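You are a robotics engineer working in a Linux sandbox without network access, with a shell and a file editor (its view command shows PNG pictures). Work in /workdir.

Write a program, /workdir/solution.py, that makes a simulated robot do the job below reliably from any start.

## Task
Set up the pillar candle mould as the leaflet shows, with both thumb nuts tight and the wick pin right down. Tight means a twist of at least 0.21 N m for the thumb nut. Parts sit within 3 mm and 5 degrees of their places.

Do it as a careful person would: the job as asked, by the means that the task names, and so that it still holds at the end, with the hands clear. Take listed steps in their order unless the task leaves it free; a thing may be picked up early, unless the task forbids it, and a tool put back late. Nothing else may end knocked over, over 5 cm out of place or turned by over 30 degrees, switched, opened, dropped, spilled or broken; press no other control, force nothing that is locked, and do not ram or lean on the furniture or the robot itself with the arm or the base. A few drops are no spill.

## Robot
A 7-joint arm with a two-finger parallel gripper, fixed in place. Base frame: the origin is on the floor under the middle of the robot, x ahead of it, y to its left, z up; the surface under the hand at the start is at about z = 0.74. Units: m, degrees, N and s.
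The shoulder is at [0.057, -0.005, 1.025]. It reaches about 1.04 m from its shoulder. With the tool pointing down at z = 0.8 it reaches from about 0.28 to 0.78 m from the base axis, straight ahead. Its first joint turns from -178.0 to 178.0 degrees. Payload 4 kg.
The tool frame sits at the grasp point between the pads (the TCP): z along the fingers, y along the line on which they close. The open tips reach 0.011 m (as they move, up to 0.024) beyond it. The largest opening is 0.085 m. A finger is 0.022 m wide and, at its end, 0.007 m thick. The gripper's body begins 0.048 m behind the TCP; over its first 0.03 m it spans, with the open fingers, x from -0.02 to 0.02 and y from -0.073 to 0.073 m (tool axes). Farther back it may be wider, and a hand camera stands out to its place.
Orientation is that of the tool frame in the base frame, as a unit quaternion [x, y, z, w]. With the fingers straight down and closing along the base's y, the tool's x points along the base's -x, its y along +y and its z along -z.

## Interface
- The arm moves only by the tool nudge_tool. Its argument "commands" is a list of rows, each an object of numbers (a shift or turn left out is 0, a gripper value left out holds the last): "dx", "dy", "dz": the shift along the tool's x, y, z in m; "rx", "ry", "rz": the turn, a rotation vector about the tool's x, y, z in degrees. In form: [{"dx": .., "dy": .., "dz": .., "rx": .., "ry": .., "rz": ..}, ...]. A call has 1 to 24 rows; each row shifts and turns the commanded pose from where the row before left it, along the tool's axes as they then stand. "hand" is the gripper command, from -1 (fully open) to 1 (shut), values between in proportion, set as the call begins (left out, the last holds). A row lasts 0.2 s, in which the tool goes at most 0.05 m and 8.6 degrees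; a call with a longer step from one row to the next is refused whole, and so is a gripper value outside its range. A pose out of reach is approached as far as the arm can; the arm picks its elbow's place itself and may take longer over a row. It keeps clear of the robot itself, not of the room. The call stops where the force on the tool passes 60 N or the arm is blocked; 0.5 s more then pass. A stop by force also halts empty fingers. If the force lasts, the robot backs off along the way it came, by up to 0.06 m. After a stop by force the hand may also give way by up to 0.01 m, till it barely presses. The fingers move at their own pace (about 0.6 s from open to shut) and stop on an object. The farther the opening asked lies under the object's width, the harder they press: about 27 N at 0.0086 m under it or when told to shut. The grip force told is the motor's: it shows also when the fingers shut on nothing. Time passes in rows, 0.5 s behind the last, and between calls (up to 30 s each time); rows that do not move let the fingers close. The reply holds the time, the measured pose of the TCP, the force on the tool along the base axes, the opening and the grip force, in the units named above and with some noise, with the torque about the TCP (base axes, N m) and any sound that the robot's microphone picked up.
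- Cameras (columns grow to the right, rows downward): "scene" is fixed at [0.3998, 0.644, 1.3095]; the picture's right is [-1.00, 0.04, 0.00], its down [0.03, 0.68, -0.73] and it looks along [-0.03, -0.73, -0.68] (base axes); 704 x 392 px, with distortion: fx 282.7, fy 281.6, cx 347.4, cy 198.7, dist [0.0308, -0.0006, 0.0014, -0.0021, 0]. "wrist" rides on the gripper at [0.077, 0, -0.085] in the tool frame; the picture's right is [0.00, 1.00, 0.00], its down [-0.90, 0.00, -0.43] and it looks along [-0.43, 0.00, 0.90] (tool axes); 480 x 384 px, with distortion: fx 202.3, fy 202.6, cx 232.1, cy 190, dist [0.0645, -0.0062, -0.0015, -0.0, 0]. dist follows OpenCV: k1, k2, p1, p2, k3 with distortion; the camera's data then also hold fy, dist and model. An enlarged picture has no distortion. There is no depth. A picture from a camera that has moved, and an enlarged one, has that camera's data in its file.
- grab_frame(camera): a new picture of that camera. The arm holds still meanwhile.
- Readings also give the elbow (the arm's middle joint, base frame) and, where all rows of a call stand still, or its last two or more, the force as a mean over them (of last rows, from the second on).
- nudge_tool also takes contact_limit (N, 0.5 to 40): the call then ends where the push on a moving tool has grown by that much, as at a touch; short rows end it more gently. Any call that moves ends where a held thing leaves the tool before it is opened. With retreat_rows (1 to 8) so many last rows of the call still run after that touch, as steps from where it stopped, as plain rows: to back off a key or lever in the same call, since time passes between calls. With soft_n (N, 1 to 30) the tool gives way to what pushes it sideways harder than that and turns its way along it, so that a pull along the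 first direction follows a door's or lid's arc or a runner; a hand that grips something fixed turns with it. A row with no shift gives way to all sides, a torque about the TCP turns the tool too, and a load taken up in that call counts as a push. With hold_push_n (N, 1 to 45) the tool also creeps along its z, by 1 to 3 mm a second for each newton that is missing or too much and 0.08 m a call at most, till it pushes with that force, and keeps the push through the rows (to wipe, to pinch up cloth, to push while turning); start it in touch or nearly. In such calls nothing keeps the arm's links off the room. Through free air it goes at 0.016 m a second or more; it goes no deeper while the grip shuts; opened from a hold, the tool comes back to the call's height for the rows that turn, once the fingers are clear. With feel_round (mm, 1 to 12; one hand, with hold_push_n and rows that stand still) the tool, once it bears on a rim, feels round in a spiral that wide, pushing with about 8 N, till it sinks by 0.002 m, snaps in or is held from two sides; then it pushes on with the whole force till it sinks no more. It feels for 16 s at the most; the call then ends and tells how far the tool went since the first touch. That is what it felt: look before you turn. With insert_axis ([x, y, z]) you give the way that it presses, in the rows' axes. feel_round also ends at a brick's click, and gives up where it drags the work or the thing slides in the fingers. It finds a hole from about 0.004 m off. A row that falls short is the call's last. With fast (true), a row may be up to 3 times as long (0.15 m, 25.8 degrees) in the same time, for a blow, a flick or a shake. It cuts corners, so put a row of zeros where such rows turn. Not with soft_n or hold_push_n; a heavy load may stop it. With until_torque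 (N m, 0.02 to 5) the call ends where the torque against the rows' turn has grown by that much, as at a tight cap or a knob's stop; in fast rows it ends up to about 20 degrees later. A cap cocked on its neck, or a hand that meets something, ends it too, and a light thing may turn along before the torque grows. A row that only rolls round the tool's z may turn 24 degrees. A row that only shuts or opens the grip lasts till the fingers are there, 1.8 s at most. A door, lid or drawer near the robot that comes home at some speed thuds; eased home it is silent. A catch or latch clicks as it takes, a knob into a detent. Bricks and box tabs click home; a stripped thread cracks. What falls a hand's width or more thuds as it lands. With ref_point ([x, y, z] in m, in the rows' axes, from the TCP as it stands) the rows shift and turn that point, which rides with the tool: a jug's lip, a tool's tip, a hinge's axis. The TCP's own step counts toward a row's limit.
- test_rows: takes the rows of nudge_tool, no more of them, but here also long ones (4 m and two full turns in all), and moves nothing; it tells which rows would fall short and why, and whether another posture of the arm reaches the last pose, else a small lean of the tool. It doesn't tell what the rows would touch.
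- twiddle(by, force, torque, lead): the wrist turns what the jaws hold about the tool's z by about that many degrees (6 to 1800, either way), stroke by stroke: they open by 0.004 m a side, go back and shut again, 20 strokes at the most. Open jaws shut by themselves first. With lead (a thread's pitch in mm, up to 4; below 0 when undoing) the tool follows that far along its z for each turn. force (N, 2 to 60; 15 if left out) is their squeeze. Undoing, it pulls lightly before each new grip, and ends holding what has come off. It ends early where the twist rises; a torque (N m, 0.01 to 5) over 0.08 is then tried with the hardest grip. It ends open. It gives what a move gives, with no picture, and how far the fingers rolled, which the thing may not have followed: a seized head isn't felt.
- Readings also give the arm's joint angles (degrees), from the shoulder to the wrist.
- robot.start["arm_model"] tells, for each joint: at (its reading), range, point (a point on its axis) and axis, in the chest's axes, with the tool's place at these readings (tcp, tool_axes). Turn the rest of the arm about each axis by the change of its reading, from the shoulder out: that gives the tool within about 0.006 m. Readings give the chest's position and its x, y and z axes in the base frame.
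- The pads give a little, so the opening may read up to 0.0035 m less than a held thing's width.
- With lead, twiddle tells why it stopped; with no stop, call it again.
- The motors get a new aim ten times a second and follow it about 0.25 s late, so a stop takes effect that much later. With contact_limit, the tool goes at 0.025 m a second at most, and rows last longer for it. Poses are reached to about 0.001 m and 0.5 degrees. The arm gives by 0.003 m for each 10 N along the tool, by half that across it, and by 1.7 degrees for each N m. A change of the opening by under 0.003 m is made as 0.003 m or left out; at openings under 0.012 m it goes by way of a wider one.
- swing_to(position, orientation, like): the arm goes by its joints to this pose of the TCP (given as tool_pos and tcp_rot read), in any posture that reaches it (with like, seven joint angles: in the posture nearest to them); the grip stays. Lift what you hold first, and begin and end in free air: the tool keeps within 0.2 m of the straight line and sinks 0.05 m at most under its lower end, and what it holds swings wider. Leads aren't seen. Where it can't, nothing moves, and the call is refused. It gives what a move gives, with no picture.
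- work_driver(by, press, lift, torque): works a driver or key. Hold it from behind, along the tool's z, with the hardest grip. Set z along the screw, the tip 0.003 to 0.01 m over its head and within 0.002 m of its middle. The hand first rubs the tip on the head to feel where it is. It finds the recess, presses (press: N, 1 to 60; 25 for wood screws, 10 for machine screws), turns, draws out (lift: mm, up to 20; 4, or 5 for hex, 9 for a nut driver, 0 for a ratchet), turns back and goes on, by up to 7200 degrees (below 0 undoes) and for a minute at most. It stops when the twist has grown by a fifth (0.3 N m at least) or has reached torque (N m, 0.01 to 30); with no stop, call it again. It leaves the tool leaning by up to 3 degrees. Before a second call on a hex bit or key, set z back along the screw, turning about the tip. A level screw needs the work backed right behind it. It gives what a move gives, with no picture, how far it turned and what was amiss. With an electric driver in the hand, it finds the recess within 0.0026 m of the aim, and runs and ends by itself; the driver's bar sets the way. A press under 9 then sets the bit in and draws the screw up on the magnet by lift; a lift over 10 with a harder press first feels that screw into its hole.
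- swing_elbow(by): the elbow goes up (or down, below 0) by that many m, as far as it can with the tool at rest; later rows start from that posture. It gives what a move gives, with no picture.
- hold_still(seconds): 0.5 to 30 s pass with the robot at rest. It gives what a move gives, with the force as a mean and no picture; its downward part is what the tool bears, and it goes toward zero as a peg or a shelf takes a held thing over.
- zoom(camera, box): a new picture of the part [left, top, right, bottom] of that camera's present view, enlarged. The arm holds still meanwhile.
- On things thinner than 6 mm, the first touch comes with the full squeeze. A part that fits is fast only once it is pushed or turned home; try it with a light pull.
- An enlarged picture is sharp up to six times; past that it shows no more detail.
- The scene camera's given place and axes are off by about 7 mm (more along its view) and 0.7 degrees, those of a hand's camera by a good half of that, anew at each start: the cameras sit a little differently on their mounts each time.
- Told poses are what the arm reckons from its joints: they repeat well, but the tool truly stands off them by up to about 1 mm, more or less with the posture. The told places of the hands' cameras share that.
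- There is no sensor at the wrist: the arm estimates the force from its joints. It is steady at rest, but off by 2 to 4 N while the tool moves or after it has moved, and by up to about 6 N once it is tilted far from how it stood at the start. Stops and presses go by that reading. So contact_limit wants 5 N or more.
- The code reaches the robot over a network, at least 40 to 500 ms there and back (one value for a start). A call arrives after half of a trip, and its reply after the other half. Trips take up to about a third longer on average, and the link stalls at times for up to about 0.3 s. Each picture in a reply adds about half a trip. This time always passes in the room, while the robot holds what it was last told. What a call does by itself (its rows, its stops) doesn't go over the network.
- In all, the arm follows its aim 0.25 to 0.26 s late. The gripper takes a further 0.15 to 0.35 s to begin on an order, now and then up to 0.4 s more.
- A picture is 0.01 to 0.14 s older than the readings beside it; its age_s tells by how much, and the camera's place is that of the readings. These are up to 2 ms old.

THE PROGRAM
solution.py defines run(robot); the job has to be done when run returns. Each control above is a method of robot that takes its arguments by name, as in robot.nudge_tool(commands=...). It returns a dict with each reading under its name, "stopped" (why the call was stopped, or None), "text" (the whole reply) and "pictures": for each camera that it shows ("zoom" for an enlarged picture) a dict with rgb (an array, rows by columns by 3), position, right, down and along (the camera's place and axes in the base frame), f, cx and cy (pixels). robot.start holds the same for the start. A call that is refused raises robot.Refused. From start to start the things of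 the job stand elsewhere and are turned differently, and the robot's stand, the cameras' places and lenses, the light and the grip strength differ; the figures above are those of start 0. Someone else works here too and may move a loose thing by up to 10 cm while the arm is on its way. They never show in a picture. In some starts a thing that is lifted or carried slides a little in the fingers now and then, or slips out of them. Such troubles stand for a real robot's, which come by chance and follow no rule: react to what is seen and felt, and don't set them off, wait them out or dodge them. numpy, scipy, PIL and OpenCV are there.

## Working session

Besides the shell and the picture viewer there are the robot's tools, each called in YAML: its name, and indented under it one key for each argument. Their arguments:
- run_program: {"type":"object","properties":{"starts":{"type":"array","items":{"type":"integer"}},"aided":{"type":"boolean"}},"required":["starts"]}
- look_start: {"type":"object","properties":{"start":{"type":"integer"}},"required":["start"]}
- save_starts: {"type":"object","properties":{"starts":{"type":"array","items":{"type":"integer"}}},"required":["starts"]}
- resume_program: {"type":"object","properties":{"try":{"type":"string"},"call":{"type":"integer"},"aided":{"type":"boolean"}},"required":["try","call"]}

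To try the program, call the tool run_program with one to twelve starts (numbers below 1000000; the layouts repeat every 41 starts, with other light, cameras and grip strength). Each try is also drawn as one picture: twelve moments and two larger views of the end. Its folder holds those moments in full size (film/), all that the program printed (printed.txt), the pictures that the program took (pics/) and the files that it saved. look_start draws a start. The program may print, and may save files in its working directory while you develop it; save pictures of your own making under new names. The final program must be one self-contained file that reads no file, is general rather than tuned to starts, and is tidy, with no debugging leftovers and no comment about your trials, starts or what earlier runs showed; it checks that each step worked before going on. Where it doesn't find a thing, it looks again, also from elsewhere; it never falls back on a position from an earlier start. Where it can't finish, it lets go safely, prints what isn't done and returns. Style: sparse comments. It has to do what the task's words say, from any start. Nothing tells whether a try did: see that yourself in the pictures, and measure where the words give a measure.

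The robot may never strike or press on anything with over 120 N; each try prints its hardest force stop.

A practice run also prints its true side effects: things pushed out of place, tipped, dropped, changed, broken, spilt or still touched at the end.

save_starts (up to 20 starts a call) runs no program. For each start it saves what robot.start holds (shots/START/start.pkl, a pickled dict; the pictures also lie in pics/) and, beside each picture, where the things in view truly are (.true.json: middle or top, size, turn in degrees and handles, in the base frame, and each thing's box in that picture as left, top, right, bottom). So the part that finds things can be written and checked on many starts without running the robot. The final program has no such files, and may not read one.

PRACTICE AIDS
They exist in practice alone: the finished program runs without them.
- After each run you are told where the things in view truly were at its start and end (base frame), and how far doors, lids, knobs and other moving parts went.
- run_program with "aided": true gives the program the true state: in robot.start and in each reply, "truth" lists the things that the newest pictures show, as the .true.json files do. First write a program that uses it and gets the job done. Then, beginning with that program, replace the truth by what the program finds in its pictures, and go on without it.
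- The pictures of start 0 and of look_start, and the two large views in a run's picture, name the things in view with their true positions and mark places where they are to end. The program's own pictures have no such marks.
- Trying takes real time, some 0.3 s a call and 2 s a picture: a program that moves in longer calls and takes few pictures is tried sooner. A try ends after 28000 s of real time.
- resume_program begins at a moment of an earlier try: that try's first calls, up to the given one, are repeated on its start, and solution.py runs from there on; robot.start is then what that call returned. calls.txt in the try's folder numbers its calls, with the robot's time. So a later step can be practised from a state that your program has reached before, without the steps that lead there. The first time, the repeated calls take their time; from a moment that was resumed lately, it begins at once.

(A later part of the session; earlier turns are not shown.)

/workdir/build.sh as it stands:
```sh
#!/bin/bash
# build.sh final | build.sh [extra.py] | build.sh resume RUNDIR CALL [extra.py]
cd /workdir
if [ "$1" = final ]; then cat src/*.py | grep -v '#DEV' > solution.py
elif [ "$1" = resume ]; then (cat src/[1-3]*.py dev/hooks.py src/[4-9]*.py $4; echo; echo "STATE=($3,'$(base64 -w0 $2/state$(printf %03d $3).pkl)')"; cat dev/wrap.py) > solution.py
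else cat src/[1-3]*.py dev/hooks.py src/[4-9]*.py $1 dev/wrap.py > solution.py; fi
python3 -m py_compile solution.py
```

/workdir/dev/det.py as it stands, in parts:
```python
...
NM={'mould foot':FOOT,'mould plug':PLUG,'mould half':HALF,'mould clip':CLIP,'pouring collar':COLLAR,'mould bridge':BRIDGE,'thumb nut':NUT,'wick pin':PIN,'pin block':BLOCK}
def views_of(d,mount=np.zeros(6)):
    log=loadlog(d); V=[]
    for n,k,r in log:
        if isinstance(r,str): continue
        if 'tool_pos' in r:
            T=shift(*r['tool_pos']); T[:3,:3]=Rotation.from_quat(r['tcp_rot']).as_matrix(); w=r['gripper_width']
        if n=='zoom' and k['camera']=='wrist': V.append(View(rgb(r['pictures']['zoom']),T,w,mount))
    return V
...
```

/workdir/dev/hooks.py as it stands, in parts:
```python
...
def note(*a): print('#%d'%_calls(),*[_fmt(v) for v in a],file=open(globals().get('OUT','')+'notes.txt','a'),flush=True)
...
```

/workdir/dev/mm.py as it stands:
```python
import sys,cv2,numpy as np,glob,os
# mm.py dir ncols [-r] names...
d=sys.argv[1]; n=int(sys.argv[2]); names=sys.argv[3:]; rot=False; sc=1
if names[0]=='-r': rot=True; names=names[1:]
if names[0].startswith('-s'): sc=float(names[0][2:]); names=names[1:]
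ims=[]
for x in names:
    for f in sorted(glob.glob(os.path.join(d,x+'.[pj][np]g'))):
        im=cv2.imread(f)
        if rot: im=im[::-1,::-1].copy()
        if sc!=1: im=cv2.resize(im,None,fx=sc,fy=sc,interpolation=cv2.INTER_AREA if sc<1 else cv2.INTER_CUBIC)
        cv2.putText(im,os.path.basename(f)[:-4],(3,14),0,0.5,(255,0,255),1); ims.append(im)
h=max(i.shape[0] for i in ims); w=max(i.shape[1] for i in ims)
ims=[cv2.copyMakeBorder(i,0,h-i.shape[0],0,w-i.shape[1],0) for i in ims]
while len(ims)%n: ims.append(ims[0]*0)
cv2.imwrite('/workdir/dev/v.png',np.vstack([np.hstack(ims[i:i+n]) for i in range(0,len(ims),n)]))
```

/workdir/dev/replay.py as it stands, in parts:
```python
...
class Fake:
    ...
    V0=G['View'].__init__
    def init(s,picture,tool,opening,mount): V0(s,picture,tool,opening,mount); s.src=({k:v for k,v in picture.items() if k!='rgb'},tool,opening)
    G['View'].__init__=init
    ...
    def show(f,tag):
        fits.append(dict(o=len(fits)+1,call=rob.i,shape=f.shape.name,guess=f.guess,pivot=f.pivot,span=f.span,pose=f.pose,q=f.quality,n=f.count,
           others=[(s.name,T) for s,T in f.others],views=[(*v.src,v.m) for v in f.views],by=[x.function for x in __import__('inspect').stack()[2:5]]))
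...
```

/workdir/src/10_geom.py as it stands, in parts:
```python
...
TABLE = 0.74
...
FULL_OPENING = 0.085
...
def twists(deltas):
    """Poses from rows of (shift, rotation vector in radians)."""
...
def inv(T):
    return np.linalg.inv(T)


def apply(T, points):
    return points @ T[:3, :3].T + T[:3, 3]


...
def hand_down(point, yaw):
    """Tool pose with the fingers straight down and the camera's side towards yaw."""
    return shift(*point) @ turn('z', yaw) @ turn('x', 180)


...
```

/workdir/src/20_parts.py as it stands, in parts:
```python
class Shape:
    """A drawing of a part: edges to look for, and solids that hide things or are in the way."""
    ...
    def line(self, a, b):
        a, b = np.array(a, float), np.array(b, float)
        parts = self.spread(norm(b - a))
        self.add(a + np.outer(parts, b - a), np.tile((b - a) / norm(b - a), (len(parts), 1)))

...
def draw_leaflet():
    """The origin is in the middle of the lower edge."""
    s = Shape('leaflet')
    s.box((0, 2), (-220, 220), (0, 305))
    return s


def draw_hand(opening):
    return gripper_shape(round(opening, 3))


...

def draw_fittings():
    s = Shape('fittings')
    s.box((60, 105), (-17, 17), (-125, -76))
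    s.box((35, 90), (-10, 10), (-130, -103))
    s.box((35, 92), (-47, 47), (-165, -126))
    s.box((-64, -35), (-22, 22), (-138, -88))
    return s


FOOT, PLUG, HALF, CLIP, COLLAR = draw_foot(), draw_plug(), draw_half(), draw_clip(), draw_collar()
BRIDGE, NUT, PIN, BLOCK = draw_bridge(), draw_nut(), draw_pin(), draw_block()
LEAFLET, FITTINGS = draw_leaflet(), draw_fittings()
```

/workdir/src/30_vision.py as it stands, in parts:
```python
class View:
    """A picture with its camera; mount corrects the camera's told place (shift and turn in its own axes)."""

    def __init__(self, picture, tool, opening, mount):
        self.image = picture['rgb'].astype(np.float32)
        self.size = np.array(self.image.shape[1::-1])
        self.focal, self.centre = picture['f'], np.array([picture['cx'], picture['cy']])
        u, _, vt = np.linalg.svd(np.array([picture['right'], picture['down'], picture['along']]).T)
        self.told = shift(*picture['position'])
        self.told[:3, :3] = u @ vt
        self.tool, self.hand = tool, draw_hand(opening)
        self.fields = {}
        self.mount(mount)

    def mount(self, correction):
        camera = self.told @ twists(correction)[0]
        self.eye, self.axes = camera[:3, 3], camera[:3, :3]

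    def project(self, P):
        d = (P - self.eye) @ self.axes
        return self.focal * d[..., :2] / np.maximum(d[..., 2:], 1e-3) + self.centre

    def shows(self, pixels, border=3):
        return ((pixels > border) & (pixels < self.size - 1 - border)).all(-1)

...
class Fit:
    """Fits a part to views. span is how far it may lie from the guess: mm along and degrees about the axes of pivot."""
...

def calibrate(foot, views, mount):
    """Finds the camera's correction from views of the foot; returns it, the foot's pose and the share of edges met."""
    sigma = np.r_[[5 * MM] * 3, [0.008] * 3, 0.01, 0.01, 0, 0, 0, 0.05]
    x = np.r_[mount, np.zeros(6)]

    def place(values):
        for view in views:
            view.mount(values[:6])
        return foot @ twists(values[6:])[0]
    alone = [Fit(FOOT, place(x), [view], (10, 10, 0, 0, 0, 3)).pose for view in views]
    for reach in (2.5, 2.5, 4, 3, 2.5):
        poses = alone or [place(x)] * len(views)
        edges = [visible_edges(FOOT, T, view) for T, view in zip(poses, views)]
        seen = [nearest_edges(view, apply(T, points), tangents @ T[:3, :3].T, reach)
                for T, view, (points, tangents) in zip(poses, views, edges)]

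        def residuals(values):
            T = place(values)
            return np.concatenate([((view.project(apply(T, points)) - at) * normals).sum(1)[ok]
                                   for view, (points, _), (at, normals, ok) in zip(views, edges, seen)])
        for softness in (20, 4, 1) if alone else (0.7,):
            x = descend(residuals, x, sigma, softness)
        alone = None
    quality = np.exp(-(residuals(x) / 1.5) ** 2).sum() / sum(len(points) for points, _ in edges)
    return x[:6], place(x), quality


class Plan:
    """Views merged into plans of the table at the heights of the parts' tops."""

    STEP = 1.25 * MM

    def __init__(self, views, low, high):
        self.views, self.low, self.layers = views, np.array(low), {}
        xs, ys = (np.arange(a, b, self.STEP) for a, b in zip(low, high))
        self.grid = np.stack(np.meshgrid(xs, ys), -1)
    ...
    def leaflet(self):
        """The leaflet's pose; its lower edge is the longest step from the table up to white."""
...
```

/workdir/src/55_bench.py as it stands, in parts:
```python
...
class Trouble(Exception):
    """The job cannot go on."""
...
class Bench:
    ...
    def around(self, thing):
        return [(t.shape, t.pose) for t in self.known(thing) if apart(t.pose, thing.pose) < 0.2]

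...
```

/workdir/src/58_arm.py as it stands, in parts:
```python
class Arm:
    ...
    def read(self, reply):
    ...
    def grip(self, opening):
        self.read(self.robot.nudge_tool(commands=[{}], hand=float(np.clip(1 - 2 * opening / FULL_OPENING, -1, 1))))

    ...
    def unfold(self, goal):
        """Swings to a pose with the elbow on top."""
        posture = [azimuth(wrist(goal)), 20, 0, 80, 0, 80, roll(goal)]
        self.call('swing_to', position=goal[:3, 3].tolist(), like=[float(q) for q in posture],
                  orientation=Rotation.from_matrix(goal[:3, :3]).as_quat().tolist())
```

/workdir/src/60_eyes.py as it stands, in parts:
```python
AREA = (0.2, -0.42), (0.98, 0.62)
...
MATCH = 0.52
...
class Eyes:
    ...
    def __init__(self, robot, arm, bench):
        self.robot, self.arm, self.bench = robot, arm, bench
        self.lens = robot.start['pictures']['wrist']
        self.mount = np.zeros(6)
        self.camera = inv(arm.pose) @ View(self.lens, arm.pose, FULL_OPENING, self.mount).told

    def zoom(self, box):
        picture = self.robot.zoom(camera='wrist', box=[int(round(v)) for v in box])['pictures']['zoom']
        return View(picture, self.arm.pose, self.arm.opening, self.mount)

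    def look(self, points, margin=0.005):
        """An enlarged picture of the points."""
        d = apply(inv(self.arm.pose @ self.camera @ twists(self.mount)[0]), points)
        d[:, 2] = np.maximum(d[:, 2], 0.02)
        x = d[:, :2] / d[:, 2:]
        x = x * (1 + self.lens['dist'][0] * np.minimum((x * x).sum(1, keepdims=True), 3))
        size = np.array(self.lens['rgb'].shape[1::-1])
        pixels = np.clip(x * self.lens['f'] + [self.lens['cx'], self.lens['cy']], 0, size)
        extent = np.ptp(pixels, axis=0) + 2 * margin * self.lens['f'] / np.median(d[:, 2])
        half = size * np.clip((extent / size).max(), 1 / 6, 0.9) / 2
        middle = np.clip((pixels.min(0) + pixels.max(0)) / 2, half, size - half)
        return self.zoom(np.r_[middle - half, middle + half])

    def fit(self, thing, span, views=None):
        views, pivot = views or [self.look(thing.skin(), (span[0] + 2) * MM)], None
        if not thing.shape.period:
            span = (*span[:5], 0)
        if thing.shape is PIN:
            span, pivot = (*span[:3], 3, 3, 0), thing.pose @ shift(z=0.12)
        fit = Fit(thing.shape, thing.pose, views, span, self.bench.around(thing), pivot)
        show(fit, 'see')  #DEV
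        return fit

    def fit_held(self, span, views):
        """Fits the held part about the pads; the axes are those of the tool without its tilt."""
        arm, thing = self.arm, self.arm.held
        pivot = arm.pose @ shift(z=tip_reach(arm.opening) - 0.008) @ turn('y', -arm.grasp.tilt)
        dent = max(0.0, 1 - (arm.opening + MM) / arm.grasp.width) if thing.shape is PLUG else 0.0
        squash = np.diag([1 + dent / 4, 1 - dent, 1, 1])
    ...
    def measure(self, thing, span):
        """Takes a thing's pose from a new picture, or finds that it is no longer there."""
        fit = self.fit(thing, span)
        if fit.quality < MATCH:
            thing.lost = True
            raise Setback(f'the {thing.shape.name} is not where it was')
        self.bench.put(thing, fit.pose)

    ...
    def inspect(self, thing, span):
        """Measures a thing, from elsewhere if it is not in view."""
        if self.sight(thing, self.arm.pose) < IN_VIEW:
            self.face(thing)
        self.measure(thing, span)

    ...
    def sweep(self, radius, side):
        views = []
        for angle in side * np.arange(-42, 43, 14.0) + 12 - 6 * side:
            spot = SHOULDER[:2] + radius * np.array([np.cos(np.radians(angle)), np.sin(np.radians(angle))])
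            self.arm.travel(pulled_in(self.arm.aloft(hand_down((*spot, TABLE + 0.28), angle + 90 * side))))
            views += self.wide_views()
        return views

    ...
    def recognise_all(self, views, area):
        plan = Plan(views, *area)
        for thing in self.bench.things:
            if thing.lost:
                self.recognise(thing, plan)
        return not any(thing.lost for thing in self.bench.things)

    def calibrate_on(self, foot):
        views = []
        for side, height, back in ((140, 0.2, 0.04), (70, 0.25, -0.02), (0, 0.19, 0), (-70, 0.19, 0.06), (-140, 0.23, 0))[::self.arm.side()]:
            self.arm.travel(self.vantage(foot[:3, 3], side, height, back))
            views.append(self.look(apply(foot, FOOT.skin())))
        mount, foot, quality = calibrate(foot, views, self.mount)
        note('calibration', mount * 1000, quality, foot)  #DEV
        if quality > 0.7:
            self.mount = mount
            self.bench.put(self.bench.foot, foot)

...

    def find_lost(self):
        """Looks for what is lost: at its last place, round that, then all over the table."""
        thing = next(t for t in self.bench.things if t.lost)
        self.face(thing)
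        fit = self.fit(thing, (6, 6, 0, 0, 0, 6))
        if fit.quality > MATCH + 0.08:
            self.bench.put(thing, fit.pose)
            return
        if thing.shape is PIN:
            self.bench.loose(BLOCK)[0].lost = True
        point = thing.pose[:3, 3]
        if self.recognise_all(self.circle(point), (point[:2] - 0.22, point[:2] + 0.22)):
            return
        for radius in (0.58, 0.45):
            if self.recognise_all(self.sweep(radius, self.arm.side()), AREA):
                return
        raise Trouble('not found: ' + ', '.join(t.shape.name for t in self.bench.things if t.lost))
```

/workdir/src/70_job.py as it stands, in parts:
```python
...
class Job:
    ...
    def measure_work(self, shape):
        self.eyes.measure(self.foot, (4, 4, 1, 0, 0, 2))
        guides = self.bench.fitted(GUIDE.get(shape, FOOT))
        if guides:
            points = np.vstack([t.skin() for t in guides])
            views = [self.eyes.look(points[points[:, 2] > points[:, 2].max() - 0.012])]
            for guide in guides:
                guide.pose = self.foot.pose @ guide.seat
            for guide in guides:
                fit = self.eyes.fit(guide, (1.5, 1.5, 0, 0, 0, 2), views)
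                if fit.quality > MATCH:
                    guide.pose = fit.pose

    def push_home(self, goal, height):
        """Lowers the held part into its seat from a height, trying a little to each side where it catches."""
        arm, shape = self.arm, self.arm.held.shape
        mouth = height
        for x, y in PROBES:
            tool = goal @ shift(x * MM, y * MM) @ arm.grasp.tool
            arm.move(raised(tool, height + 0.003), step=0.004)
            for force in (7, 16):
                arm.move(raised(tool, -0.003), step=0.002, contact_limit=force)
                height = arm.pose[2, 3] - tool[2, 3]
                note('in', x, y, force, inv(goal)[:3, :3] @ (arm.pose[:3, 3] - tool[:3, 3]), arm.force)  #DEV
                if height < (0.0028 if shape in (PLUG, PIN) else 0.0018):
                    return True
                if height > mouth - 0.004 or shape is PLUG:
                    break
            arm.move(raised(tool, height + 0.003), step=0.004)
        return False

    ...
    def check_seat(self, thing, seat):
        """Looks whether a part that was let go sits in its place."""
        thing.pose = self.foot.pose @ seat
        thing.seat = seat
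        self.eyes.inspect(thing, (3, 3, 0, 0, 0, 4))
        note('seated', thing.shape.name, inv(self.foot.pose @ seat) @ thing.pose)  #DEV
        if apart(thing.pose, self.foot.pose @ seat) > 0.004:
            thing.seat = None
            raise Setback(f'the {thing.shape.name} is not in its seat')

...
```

```bash
cd /workdir && cp -r src bak/src_d && python3 - <<'EOF'
import re
def sub(f,a,b,cnt=1):
    s=open(f).read(); assert s.count(a)>=1,(f,a[:60]); open(f,'w').write(s.replace(a,b) if cnt==0 else s.replace(a,b,cnt))
def cut(f,a,b,new=''):
    s=open(f).read(); i=s.index(a); j=s.index(b,i); open(f,'w').write(s[:i]+new+s[j:])
f='src/30_vision.py'
cut(f,'class View:','    def project','''class View:
    """A picture with its camera; mount corrects the camera's told place, in the tool's axes."""

    def __init__(self, picture, tool, opening, mount):
        self.image = picture['rgb'].astype(np.float32)
        self.size = np.array(self.image.shape[1::-1])
        self.focal, self.centre = picture['f'], np.array([picture['cx'], picture['cy']])
        u, _, vt = np.linalg.svd(np.array([picture['right'], picture['down'], picture['along']]).T)
        correction = tool @ mount @ inv(tool)
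        self.eye, self.axes = apply(correction, np.array(picture['position'])), correction[:3, :3] @ u @ vt
        self.tool, self.hand = tool, draw_hand(opening)
        self.fields = {}

''')
cut(f,'def calibrate(','class Plan:')
f='src/20_parts.py'
sub(f,'def draw_fittings():','''def draw_fingertips():
    """The edges of the fully open fingertips that the wrist camera sees, in the tool's axes."""
    s = Shape('fingertips')
    for k in (-1, 1):
        s.spacing = 1.5
        for x, y in ((11, 44.29), (11, 49.35), (-11, 42.73)):
            s.line((x, k * y, -24.6), (x, k * y, 5.7))
        s.spacing = 0.4
        for x, inner, outer, z in ((11, 45, 48.6, -25.6), (10.7, 43.4, 48.6, 8.88), (-11, 43, 44.7, -25.6)):
            s.line((x, k * inner, z), (x, k * outer, z))
    return s


def draw_fittings():''')
sub(f,'LEAFLET, FITTINGS = draw_leaflet(), draw_fittings()','LEAFLET, FINGERTIPS, FITTINGS = draw_leaflet(), draw_fingertips(), draw_fittings()')
f='src/60_eyes.py'
cut(f,'        self.mount = np.zeros(6)','    def zoom','''        self.mount = np.eye(4)
        view = View(self.lens, arm.pose, FULL_OPENING, self.mount)
        self.camera = inv(arm.pose) @ np.vstack([np.c_[view.axes, view.eye], [0, 0, 0, 1]])

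''')
sub(f,'self.arm.pose @ self.camera @ twists(self.mount)[0]','self.arm.pose @ self.mount @ self.camera')
sub(f,'''        fit = Fit(thing.shape, thing.pose, views, span, self.bench.around(thing), pivot)
        show(fit, 'see')  #DEV
        return fit
''','''        fit = Fit(thing.shape, thing.pose, views, span, self.bench.around(thing), pivot)
        show(fit, 'see')  #DEV
        if fit.quality < MATCH + 0.1 and not span[2]:
            freer = Fit(thing.shape, thing.pose, views, (*span[:2], 2, *span[3:]), self.bench.around(thing), pivot)
            show(freer, 'freer')  #DEV
            if freer.quality > fit.quality + 0.1:
                return freer
        return fit
''')
cut(f,'    def calibrate_on(','    def find_lost','''    def calibrate(self):
        """Finds how the camera really sits on the hand from pictures of the open fingertips; tells if it could."""
        arm, points = self.arm, FINGERTIPS.points
        arm.grip(FULL_OPENING)
        views = [self.look(apply(arm.pose, points[side * points[:, 1] > 0]), 0.009) for side in (-1, 1)]
        for view in views:
            view.hand = FINGERTIPS
        seen = arm.pose
        for span in ((12, 12, 14, 0, 0, 0), (3, 3, 3, 2, 2, 2), (1, 1, 1, 1, 1, 1)):
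            fit = Fit(FINGERTIPS, seen, views, span)
            seen = fit.pose
        note('calibration', fit.quality, inv(arm.pose) @ seen)  #DEV
        if fit.quality > 0.7:
            self.mount = inv(seen) @ arm.pose @ self.mount
        return fit.quality > 0.7

    def survey(self):
        side, calibrated = self.arm.side(), False
        for radius in (0.58, 0.45, 0.66):
            self.arm.unfold(hand_down((0.5, 0.1 - 0.35 * side, TABLE + 0.28), 60 * side))
            calibrated = calibrated or self.calibrate()
            views = self.sweep(radius, side)
            if calibrated and self.recognise_all(views, AREA):
                self.bench.leaflet.pose = Plan(views, *AREA).leaflet()
                self.bench.ground = np.float32([t.pose[:2, 3] for t in self.bench.things])
                return
            side = -side
        raise Trouble('not found: ' + ', '.join(t.shape.name for t in self.bench.things if t.lost))

''')
f='src/70_job.py'
sub(f,'''        self.eyes.inspect(thing, (3, 3, 0, 0, 0, 4))
        note('seated\'''','''        self.eyes.inspect(thing, (3, 3, 3 if thing.shape in (PLUG, PIN, NUT) else 0, 0, 0, 4))
        note('seated\'''')
sub(f,'''                if height < (0.0028 if shape in (PLUG, PIN) else 0.0018):
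                    return True
                if height > mouth - 0.004 or shape is PLUG:
                    break
''','''                if height < 0.0018 or height > mouth - 0.004 or shape is PLUG:
                    break
            if height < (0.0045 if shape is CLIP else 0.0033):
                return True
''')
sub(f,'''        self.eyes.measure(self.foot, (4, 4, 1, 0, 0, 2))''','''        self.eyes.measure(self.foot, (4, 4, 0, 0, 0, 2))''',0)
f='dev/det.py'
sub(f,'mount=np.zeros(6)','mount=np.eye(4)')
f='dev/replay.py'
cut(f,"    def init(s,picture","    def show","""    def init(s,picture,tool,opening,mount): V0(s,picture,tool,opening,mount); s.src=({k:v for k,v in picture.items() if k!='rgb'},tool,opening); s.m=mount
    G['View'].__init__=init
""")
EOF
./build.sh
```

```text
(no output)
```

run_program:
  starts: [2,4,8,17,3,5,7,9]
  aided: true

```text
start 2: the program ran to its end; ended at 840 s after 298 calls; force stops 0; side effects: none; picture: runs/017_start2/film.png
truly, at the start (base frame, m): mould foot middle [0.516, 0.15, 0.81], turned -87.0 degrees; mould plug middle [0.623, 0.113, 0.751], turned 66.0 degrees; mould half middle [0.41, 0.295, 0.78], turned 141.0 degrees; mould clip middle [0.665, 0.018, 0.77], turned -118.0 degrees; mould half middle [0.544, 0.395, 0.78], turned 141.0 degrees; mould clip middle [0.514, -0.088, 0.77], turned -107.0 degrees; pouring collar middle [0.626, 0.279, 0.75], turned -100.0 degrees; mould bridge middle [0.42, 0.157, 0.751], turned -98.0 degrees; wick pin middle [0.518, 0.01, 0.81], turned -91.0 degrees; thumb nut middle [0.362, 0.024, 0.748], turned 119.0 degrees; thumb nut middle [0.438, -0.061, 0.748], turned -25.0 degrees; pin block middle [0.519, 0.009, 0.76], turned -91.0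 degrees
truly, at the end (base frame, m): mould foot middle [0.516, 0.15, 0.81], turned -87.0 degrees; mould plug middle [0.517, 0.15, 0.767], turned 25.0 degrees; mould half middle [0.517, 0.136, 0.8], turned -87.0 degrees; mould clip middle [0.557, 0.152, 0.786], turned -87.0 degrees; mould half middle [0.516, 0.164, 0.8], turned 93.0 degrees; mould clip middle [0.477, 0.148, 0.786], turned 93.0 degrees; pouring collar middle [0.517, 0.15, 0.843], turned -127.0 degrees; mould bridge middle [0.516, 0.151, 0.865], turned -87.0 degrees; wick pin middle [0.517, 0.151, 0.831], turned -42.0 degrees; thumb nut middle [0.513, 0.21, 0.874], turned 147.0 degrees; thumb nut middle [0.519, 0.09, 0.875], turned 108.0 degrees; pin block middle [0.518, 0.009, 0.76], turned -91.0 degrees; leaflet middle [0.837, 0.156, 0.873], turned -76.0 degrees
The mould is set up.

start 4: the program ran to its end; ended at 840 s after 334 calls; force stops 0; side effects: none; picture: runs/017_start4/film.png
truly, at the start (base frame, m): mould foot middle [0.723, 0.071, 0.81], turned 138.0 degrees; mould plug middle [0.538, 0.273, 0.751], turned -60.0 degrees; mould half middle [0.84, 0.236, 0.78], turned -42.0 degrees; mould clip middle [0.659, -0.052, 0.77], turned -126.0 degrees; mould half middle [0.471, 0.181, 0.78], turned -62.0 degrees; mould clip middle [0.657, -0.106, 0.77], turned -60.0 degrees; pouring collar middle [0.631, 0.211, 0.75], turned -94.0 degrees; mould bridge middle [0.472, 0.061, 0.751], turned -58.0 degrees; wick pin middle [0.644, -0.234, 0.81], turned -125.0 degrees; thumb nut middle [0.515, -0.153, 0.748], turned -14.0 degrees; thumb nut middle [0.585, -0.053, 0.748], turned -140.0 degrees
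truly, at the end (base frame, m): mould foot middle [0.709, 0.075, 0.81], turned 137.0 degrees; mould plug middle [0.709, 0.075, 0.767], turned -135.0 degrees; mould half middle [0.719, 0.066, 0.8], turned -42.0 degrees; mould clip middle [0.736, 0.105, 0.786], turned -42.0 degrees; mould half middle [0.699, 0.084, 0.8], turned 138.0 degrees; mould clip middle [0.682, 0.045, 0.786], turned 137.0 degrees; pouring collar middle [0.709, 0.075, 0.843], turned -80.0 degrees; mould bridge middle [0.709, 0.076, 0.865], turned -42.0 degrees; wick pin middle [0.71, 0.075, 0.831], turned 167.0 degrees; thumb nut middle [0.753, 0.035, 0.874], turned -76.0 degrees; thumb nut middle [0.665, 0.116, 0.875], turned 155.0 degrees; leaflet middle [0.934, -0.041, 0.873], turned -90.0 degrees; pin block middle [0.644, -0.235, 0.76], turned -125.0 degrees
The mould is set up.

start 8: the program crashed; ended at 553 s after 457 calls; force stops 0; side effects: pm bridge is still touched; picture: runs/017_start8/film.png
truly, at the start (base frame, m): mould foot middle [0.731, 0.217, 0.81], turned -91.0 degrees; mould plug middle [0.542, -0.1, 0.751], turned -19.0 degrees; mould half middle [0.611, 0.276, 0.78], turned -105.0 degrees; mould clip middle [0.597, 0.027, 0.77], turned -121.0 degrees; mould half middle [0.711, 0.369, 0.78], turned -47.0 degrees; mould clip middle [0.574, -0.012, 0.77], turned -101.0 degrees; pouring collar middle [0.486, 0.304, 0.75], turned -143.0 degrees; mould bridge middle [0.557, 0.152, 0.751], turned -65.0 degrees; wick pin middle [0.68, -0.152, 0.81], turned -57.0 degrees; thumb nut middle [0.535, 0.035, 0.748], turned 53.0 degrees; thumb nut middle [0.739, 0.026, 0.748], turned -118.0 degrees; pin block middle [0.682, -0.153, 0.76], turned -57.0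 degrees; brown wax layer middle [0.75, -0.4, 0.748], turned -90.0 degrees
truly, at the end (base frame, m): mould foot middle [0.717, 0.198, 0.81], turned -82.0 degrees; mould half middle [0.715, 0.211, 0.8], turned 100.0 degrees; mould clip middle [0.677, 0.19, 0.786], turned 98.0 degrees; mould half middle [0.719, 0.184, 0.8], turned -80.0 degrees; mould clip middle [0.756, 0.203, 0.786], turned -81.0 degrees; pouring collar middle [0.717, 0.197, 0.843], turned -163.0 degrees; mould bridge middle [0.506, 0.167, 0.765], turned -7.0 degrees; thumb nut middle [0.739, 0.026, 0.748], turned -118.0 degrees; leaflet middle [0.936, 0.088, 0.873], turned -96.0 degrees
ers.
Trying again: the bridge has turned in the fingers.
Trying again: the bridge has turned in the fingers.
Trying again: the bridge has turned in the fingers.
Trying again: the bridge has turned in the fingers.
Trying again: the bridge has turned in the fingers.
Trying again: the bridge has turned in the fingers.
Trying again: the bridge has turned in the fingers.
Trying again: the bridge has turned in the fingers.
Trying again: the bridge has turned in the fingers.
Trying again: the bridge has turned in the fingers.
Trying again: the bridge has turned in the fingers.
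Trying again: the bridge has turned in the fingers.
Trying again: the bridge has turned in the fingers.
Trying again: the bridge has turned in the fingers.
Trying again: the bridge has turned in the fingers.
Trying again: the bridge has turned in the fingers.
Trying again: the bridge has turned in the fingers.
Trying again: the bridge has turned in the fingers.
Trying again: the bridge has turned in the fingers.
Trying again: the bridge has turned in the fingers.
Trying again: the bridge has turned in the fingers.
Trying again: the bridge has turned in the fingers.
Trying again: the bridge has turned in the fingers.
Trying again: the bridge has turned in the fingers.
Trying again: the bridge has turned in the fingers.
Trying again: the bridge has turned in the fingers.
Trying again: the bridge has turned in the fingers.
Trying again: the bridge has turned in the fingers.
Trying again: the bridge has turned in the fingers.
Stopped: too many setbacks.
Traceback (most recent call last):
  File "solution.py", line 1717, in run
    try: _run(rec)
         ~~~~^^^^^
  File "solution.py", line 1690, in run
    job.withdraw()
    ~~~~~~~~~~~~^^
  File "solution.py", line 1678, in withdraw
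    self.set_down()
    ~~~~~~~~~~~~~^^
  File "solution.py", line 1357, in set_down
    self.measure_hold()
    ~~~~~~~~~~~~~~~~~^^
  File "solution.py", line 1341, in measure_hold
    self.note_hold(turned if turned.quality > sunk.quality + 0.1 else sunk)
    ~~~~~~~~~~~~~~^^^^^^^^^^^^^^^^^^^^^^^^^^^^^^^^^^^^^^^^^^^^^^^^^^^^^^^^^
  File "solution.py", line 1334, in note_hold
    raise Setback(f'the {fit.shape.name} has turned in the fingers')
<run_path>.Setback: the bridge has turned in the fingers

start 17: the program ran to its end; ended at 786 s after 310 calls; force stops 0; side effects: none; picture: runs/017_start17/film.png
truly, at the start (base frame, m): mould foot middle [0.683, 0.226, 0.81], turned 87.0 degrees; mould plug middle [0.471, 0.375, 0.751], turned -129.0 degrees; mould half middle [0.434, 0.138, 0.78], turned -180.0 degrees; mould clip middle [0.789, 0.108, 0.77], turned -75.0 degrees; mould half middle [0.689, 0.385, 0.78], turned 27.0 degrees; mould clip middle [0.727, 0.086, 0.77], turned -53.0 degrees; pouring collar middle [0.467, 0.28, 0.75], turned 77.0 degrees; mould bridge middle [0.553, 0.15, 0.751], turned -106.0 degrees; wick pin middle [0.641, -0.066, 0.81], turned -114.0 degrees; thumb nut middle [0.452, 0.022, 0.748], turned -101.0 degrees; thumb nut middle [0.624, 0.034, 0.748], turned -73.0 degrees; pin block middle [0.641, -0.067, 0.76], turned -114.0 degrees
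truly, at the end (base frame, m): mould foot middle [0.683, 0.226, 0.81], turned 87.0 degrees; mould plug middle [0.683, 0.226, 0.767], turned -88.0 degrees; mould half middle [0.684, 0.24, 0.8], turned 87.0 degrees; mould clip middle [0.724, 0.223, 0.786], turned -94.0 degrees; mould half middle [0.682, 0.212, 0.8], turned -93.0 degrees; mould clip middle [0.643, 0.228, 0.786], turned 87.0 degrees; pouring collar middle [0.683, 0.226, 0.843], turned -166.0 degrees; mould bridge middle [0.683, 0.226, 0.865], turned -93.0 degrees; wick pin middle [0.683, 0.226, 0.831], turned -168.0 degrees; thumb nut middle [0.686, 0.286, 0.874], turned 172.0 degrees; thumb nut middle [0.679, 0.166, 0.875], turned 63.0 degrees; leaflet middle [0.935, 0.159, 0.873], turned -84.0 degrees; pin block middle [0.641, -0.067, 0.76], turned -114.0 degrees
The mould is set up.

start 3: the program ran to its end; ended at 828 s after 355 calls; force stops 0; side effects: none; picture: runs/017_start3/film.png
truly, at the start (base frame, m): mould foot middle [0.508, 0.269, 0.81], turned -88.0 degrees; mould plug middle [0.637, 0.364, 0.751], turned 158.0 degrees; mould half middle [0.653, 0.101, 0.78], turned -75.0 degrees; mould clip middle [0.694, 0.238, 0.77], turned -66.0 degrees; mould half middle [0.342, 0.326, 0.78], turned 84.0 degrees; mould clip middle [0.563, 0.094, 0.77], turned -113.0 degrees; pouring collar middle [0.493, 0.432, 0.75], turned 26.0 degrees; mould bridge middle [0.42, 0.25, 0.751], turned -90.0 degrees; wick pin middle [0.524, 0.006, 0.81], turned -92.0 degrees; thumb nut middle [0.389, 0.108, 0.748], turned 34.0 degrees; thumb nut middle [0.446, 0.051, 0.748], turned 30.0 degrees
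truly, at the end (base frame, m): mould foot middle [0.509, 0.269, 0.81], turned -88.0 degrees; mould plug middle [0.509, 0.269, 0.767], turned -156.0 degrees; mould half middle [0.51, 0.255, 0.8], turned -87.0 degrees; mould clip middle [0.549, 0.271, 0.786], turned -87.0 degrees; mould half middle [0.508, 0.283, 0.8], turned 92.0 degrees; mould clip middle [0.469, 0.267, 0.786], turned 92.0 degrees; pouring collar middle [0.509, 0.269, 0.843], turned -54.0 degrees; mould bridge middle [0.509, 0.269, 0.865], turned -88.0 degrees; wick pin middle [0.509, 0.269, 0.831], turned -178.0 degrees; thumb nut middle [0.506, 0.329, 0.874], turned 63.0 degrees; thumb nut middle [0.511, 0.209, 0.875], turned 168.0 degrees; pin block middle [0.524, 0.005, 0.76], turned -92.0 degrees; leaflet middle [0.886, 0.229, 0.873], turned -99.0 degrees
Trying again: the collar slipped out of the fingers.
The mould is set up.

start 5: the program ran to its end; ended at 869 s after 349 calls; force stops 0; side effects: none; picture: runs/017_start5/film.png
truly, at the start (base frame, m): mould foot middle [0.473, 0.226, 0.81], turned -87.0 degrees; mould plug middle [0.603, 0.32, 0.751], turned 96.0 degrees; mould half middle [0.626, 0.409, 0.78], turned 36.0 degrees; mould clip middle [0.542, 0.07, 0.77], turned -81.0 degrees; mould half middle [0.614, 0.099, 0.78], turned 111.0 degrees; mould clip middle [0.411, -0.003, 0.77], turned -100.0 degrees; pouring collar middle [0.48, 0.368, 0.75], turned -76.0 degrees; mould bridge middle [0.328, 0.244, 0.751], turned -108.0 degrees; wick pin middle [0.489, -0.115, 0.81], turned -101.0 degrees; thumb nut middle [0.39, 0.05, 0.748], turned 119.0 degrees; thumb nut middle [0.469, 0.03, 0.748], turned -120.0 degrees; pin block middle [0.49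, -0.117, 0.76], turned -101.0 degrees
truly, at the end (base frame, m): mould foot middle [0.473, 0.226, 0.81], turned -87.0 degrees; mould plug middle [0.473, 0.227, 0.767], turned -155.0 degrees; mould half middle [0.473, 0.212, 0.8], turned -87.0 degrees; mould clip middle [0.512, 0.229, 0.786], turned -86.0 degrees; mould half middle [0.471, 0.24, 0.8], turned 94.0 degrees; mould clip middle [0.432, 0.224, 0.786], turned 94.0 degrees; pouring collar middle [0.472, 0.226, 0.843], turned -135.0 degrees; mould bridge middle [0.473, 0.227, 0.865], turned -87.0 degrees; wick pin middle [0.473, 0.226, 0.831], turned -117.0 degrees; thumb nut middle [0.469, 0.286, 0.874], turned 134.0 degrees; thumb nut middle [0.476, 0.166, 0.875], turned 35.0 degrees; leaflet middle [0.818, 0.165, 0.873], turned -84.0 degrees; pin block middle [0.49, -0.116, 0.76], turned -101.0 degrees
Trying again: the nut slipped out of the fingers.
The mould is set up.

start 7: the program ran to its end; ended at 788 s after 306 calls; force stops 0; side effects: none; picture: runs/017_start7/film.png
truly, at the start (base frame, m): mould foot middle [0.603, 0.142, 0.81], turned 4.0 degrees; mould plug middle [0.457, 0.249, 0.751], turned -72.0 degrees; mould half middle [0.582, 0.308, 0.78], turned 58.0 degrees; mould clip middle [0.542, -0.026, 0.77], turned -109.0 degrees; mould half middle [0.7, 0.302, 0.78], turned 46.0 degrees; mould clip middle [0.587, -0.001, 0.77], turned -80.0 degrees; pouring collar middle [0.443, 0.367, 0.75], turned 160.0 degrees; mould bridge middle [0.405, 0.126, 0.751], turned -82.0 degrees; wick pin middle [0.543, -0.133, 0.81], turned -52.0 degrees; thumb nut middle [0.37, 0.009, 0.748], turned 7.0 degrees; thumb nut middle [0.468, 0.091, 0.748], turned -78.0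 degrees
truly, at the end (base frame, m): mould foot middle [0.603, 0.142, 0.81], turned 4.0 degrees; mould plug middle [0.604, 0.143, 0.767], turned -48.0 degrees; mould half middle [0.589, 0.141, 0.8], turned -176.0 degrees; mould clip middle [0.6, 0.182, 0.786], turned 4.0 degrees; mould half middle [0.617, 0.143, 0.8], turned 4.0 degrees; mould clip middle [0.606, 0.103, 0.786], turned -177.0 degrees; pouring collar middle [0.604, 0.142, 0.843], turned 102.0 degrees; mould bridge middle [0.603, 0.143, 0.865], turned -176.0 degrees; wick pin middle [0.603, 0.143, 0.831], turned -41.0 degrees; thumb nut middle [0.663, 0.146, 0.874], turned -68.0 degrees; thumb nut middle [0.543, 0.138, 0.875], turned -35.0 degrees; leaflet middle [0.881, 0.171, 0.873], turned -93.0 degrees; pin block middle [0.544, -0.133, 0.76], turned -52.0 degrees
Trying again: the plug is not where it was.
The mould is set up.

start 9: the program ran to its end; ended at 753 s after 288 calls; force stops 0; side effects: none; picture: runs/017_start9/film.png
truly, at the start (base frame, m): mould foot middle [0.539, 0.218, 0.81], turned -99.0 degrees; mould plug middle [0.504, 0.049, 0.751], turned -97.0 degrees; mould half middle [0.638, 0.053, 0.78], turned -10.0 degrees; mould clip middle [0.638, 0.186, 0.77], turned -106.0 degrees; mould half middle [0.486, 0.402, 0.78], turned -25.0 degrees; mould clip middle [0.494, -0.038, 0.77], turned -102.0 degrees; pouring collar middle [0.697, 0.273, 0.75], turned 121.0 degrees; mould bridge middle [0.395, 0.182, 0.751], turned -65.0 degrees; wick pin middle [0.563, -0.112, 0.81], turned -117.0 degrees; thumb nut middle [0.372, 0.057, 0.748], turned 74.0 degrees; thumb nut middle [0.436, 0.019, 0.748], turned -151.0 degrees
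truly, at the end (base frame, m): mould foot middle [0.538, 0.218, 0.81], turned -99.0 degrees; mould plug middle [0.539, 0.219, 0.767], turned -164.0 degrees; mould half middle [0.541, 0.232, 0.8], turned 82.0 degrees; mould clip middle [0.578, 0.213, 0.786], turned -97.0 degrees; mould half middle [0.537, 0.205, 0.8], turned -98.0 degrees; mould clip middle [0.499, 0.225, 0.786], turned 82.0 degrees; pouring collar middle [0.539, 0.218, 0.843], turned -128.0 degrees; mould bridge middle [0.538, 0.218, 0.865], turned -99.0 degrees; wick pin middle [0.539, 0.219, 0.831], turned -69.0 degrees; thumb nut middle [0.548, 0.278, 0.874], turned 79.0 degrees; thumb nut middle [0.529, 0.159, 0.875], turned -22.0 degrees; leaflet middle [0.871, 0.147, 0.873], turned -85.0 degrees; pin block middle [0.563, -0.114, 0.76], turned -117.0 degrees
The mould is set up.
```

```bash
cd /workdir; grep -h calib runs/017_*/notes.txt; n=$(grep -n "bridge has turned" runs/017_start8/notes.txt | head -1 | cut -d: -f1); sed -n "$((n-22)),$((n+5))p" runs/017_start8/notes.txt | cut -c1-170; grep -h -c freer runs/017_*/notes.txt
```

```text
#4 calibration 0.998 <0.9 0.2 6.6|-0.1 -0.5 0.1>
#4 calibration 0.996 <-2.3 1.1 5.2|-0.3 -0.1 -0.2>
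#4 calibration 0.968 <-1.2 1.5 -0.0|-0.1 -0.0 0.0>
#4 calibration 0.997 <3.2 1.6 4.0|0.2 0.2 0.1>
#4 calibration 0.978 <-1.6 -0.2 5.4|0.1 0.6 0.2>
#4 calibration 0.972 <-5.1 2.8 -1.8|-0.3 0.3 0.2>
#4 calibration 0.969 <5.9 -2.0 -5.1|0.3 0.4 0.2>
#4 calibration 0.982 <2.4 4.8 2.7|-0.3 0.4 -0.4>
#291 o98 see collar q0.84 n272 d <-0.1 0.7 0.0|0.0 0.0 0.0> err[-0.1 0.0 0.5] tilt=0 foot_top_z=[0.74, 0.761]
#293 down [-0.4 -0.2 0.6]mm [-0.1 0.7 0.4]
#294 grip 0.0563 [-0.1 0.6 0.3]
#295 o99 held collar q0.91 n233 d <0.1 0.4 0.0|0.0 0.0 2.2> err[-0.0 0.4 0.5] tilt=0 foot_top_z=[0.74, 0.761]
#296 == checkpoint
#298 o100 held collar q0.73 n241 d <-0.0 0.9 1.6|-0.2 -0.5 0.0> err[-0.7 0.7 0.9] tilt=1 foot_top_z=[0.897, 0.919]
#298 o101 held collar q0.88 n243 d <0.3 1.0 1.0|-0.2 -0.0 0.0> err[-0.3 0.8 0.2] tilt=1 foot_top_z=[0.897, 0.919]
#299 o102 see foot q0.72 n263 d <0.9 -0.0 0.0|0.0 0.0 -0.5> err[-1.5 0.4 0.7] tilt=0 foot_top_z=[0.74, 0.88]
#300 o103 see half q0.80 n145 d <0.7 -1.0 -0.0|0.0 0.0 2.0> err[-0.0 -0.5 1.0] tilt=0 foot_top_z=[0.76, 0.84]
#300 o104 see half q0.72 n170 d <-0.5 0.7 0.0|0.0 0.0 2.0> err[0.4 0.8 0.5] tilt=0 foot_top_z=[0.76, 0.84]
#302 o105 held collar q0.90 n238 d <0.0 -0.9 -0.2|0.1 -0.0 -0.1> err[-0.5 -0.0 1.1] tilt=1 foot_top_z=[0.85, 0.873]
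#302 o106 held collar q0.90 n238 d <0.0 -0.9 -0.2|0.1 -0.0 -0.1> err[-0.4 -0.0 1.1] tilt=1 foot_top_z=[0.85, 0.873]
#304 in 0 0 7 [0.0 -0.1 -0.5]mm [-2.9 0.0 4.5]
#307 o107 see collar q0.64 n265 d <0.6 1.1 0.0|0.0 0.0 -0.0> err[0.5 -0.2 1.0] tilt=0 foot_top_z=[0.833, 0.854]
#307 seated collar <0.6 1.1 0.0|0.0 0.0 -0.0>
#307 == checkpoint
#307 plan bridge 5.25
#311 o108 see bridge q0.96 n397 d <1.1 -0.9 0.0|0.0 0.0 -0.2> err[0.8 -0.1 0.0] tilt=0 foot_top_z=[0.74, 0.762]
#313 o109 see bridge q0.81 n312 d <-0.3 0.7 0.0|0.0 0.0 0.0> err[0.5 0.6 0.0] tilt=0 foot_top_z=[0.74, 0.762]
#315 down [-0.4 -0.3 0.7]mm [-0.6 0.6 1.3]
#316 grip 0.0148 [-0.5 0.5 1.4]
#317 o110 held bridge q0.36 n278 d <-2.2 1.4 -0.0|0.0 0.0 4.6> err[-1.5 0.7 -0.0] tilt=0 foot_top_z=[0.74, 0.762]
#317 SETBACK the bridge has turned in the fingers
#317 == checkpoint
#319 o111 held bridge q0.32 n279 d <-0.0 0.5 -0.5|-0.0 -0.1 1.3> err[0.1 0.4 -0.5] tilt=1 foot_top_z=[0.897, 0.922]
#319 o112 held bridge q0.35 n281 d <-5.0 0.0 2.8|-0.9 15.7 2.1> err[-1.6 0.2 2.0] tilt=1 foot_top_z=[0.897, 0.922]
#319 SETBACK the bridge has turned in the fingers
#319 == checkpoint
2
0
1
1
1
2
5
1
```

```bash
cd /workdir && python3 dev/mm.py runs/017_start8 3 o108 o109 o110 o111 o103 o102
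```

```text
(no output)
```

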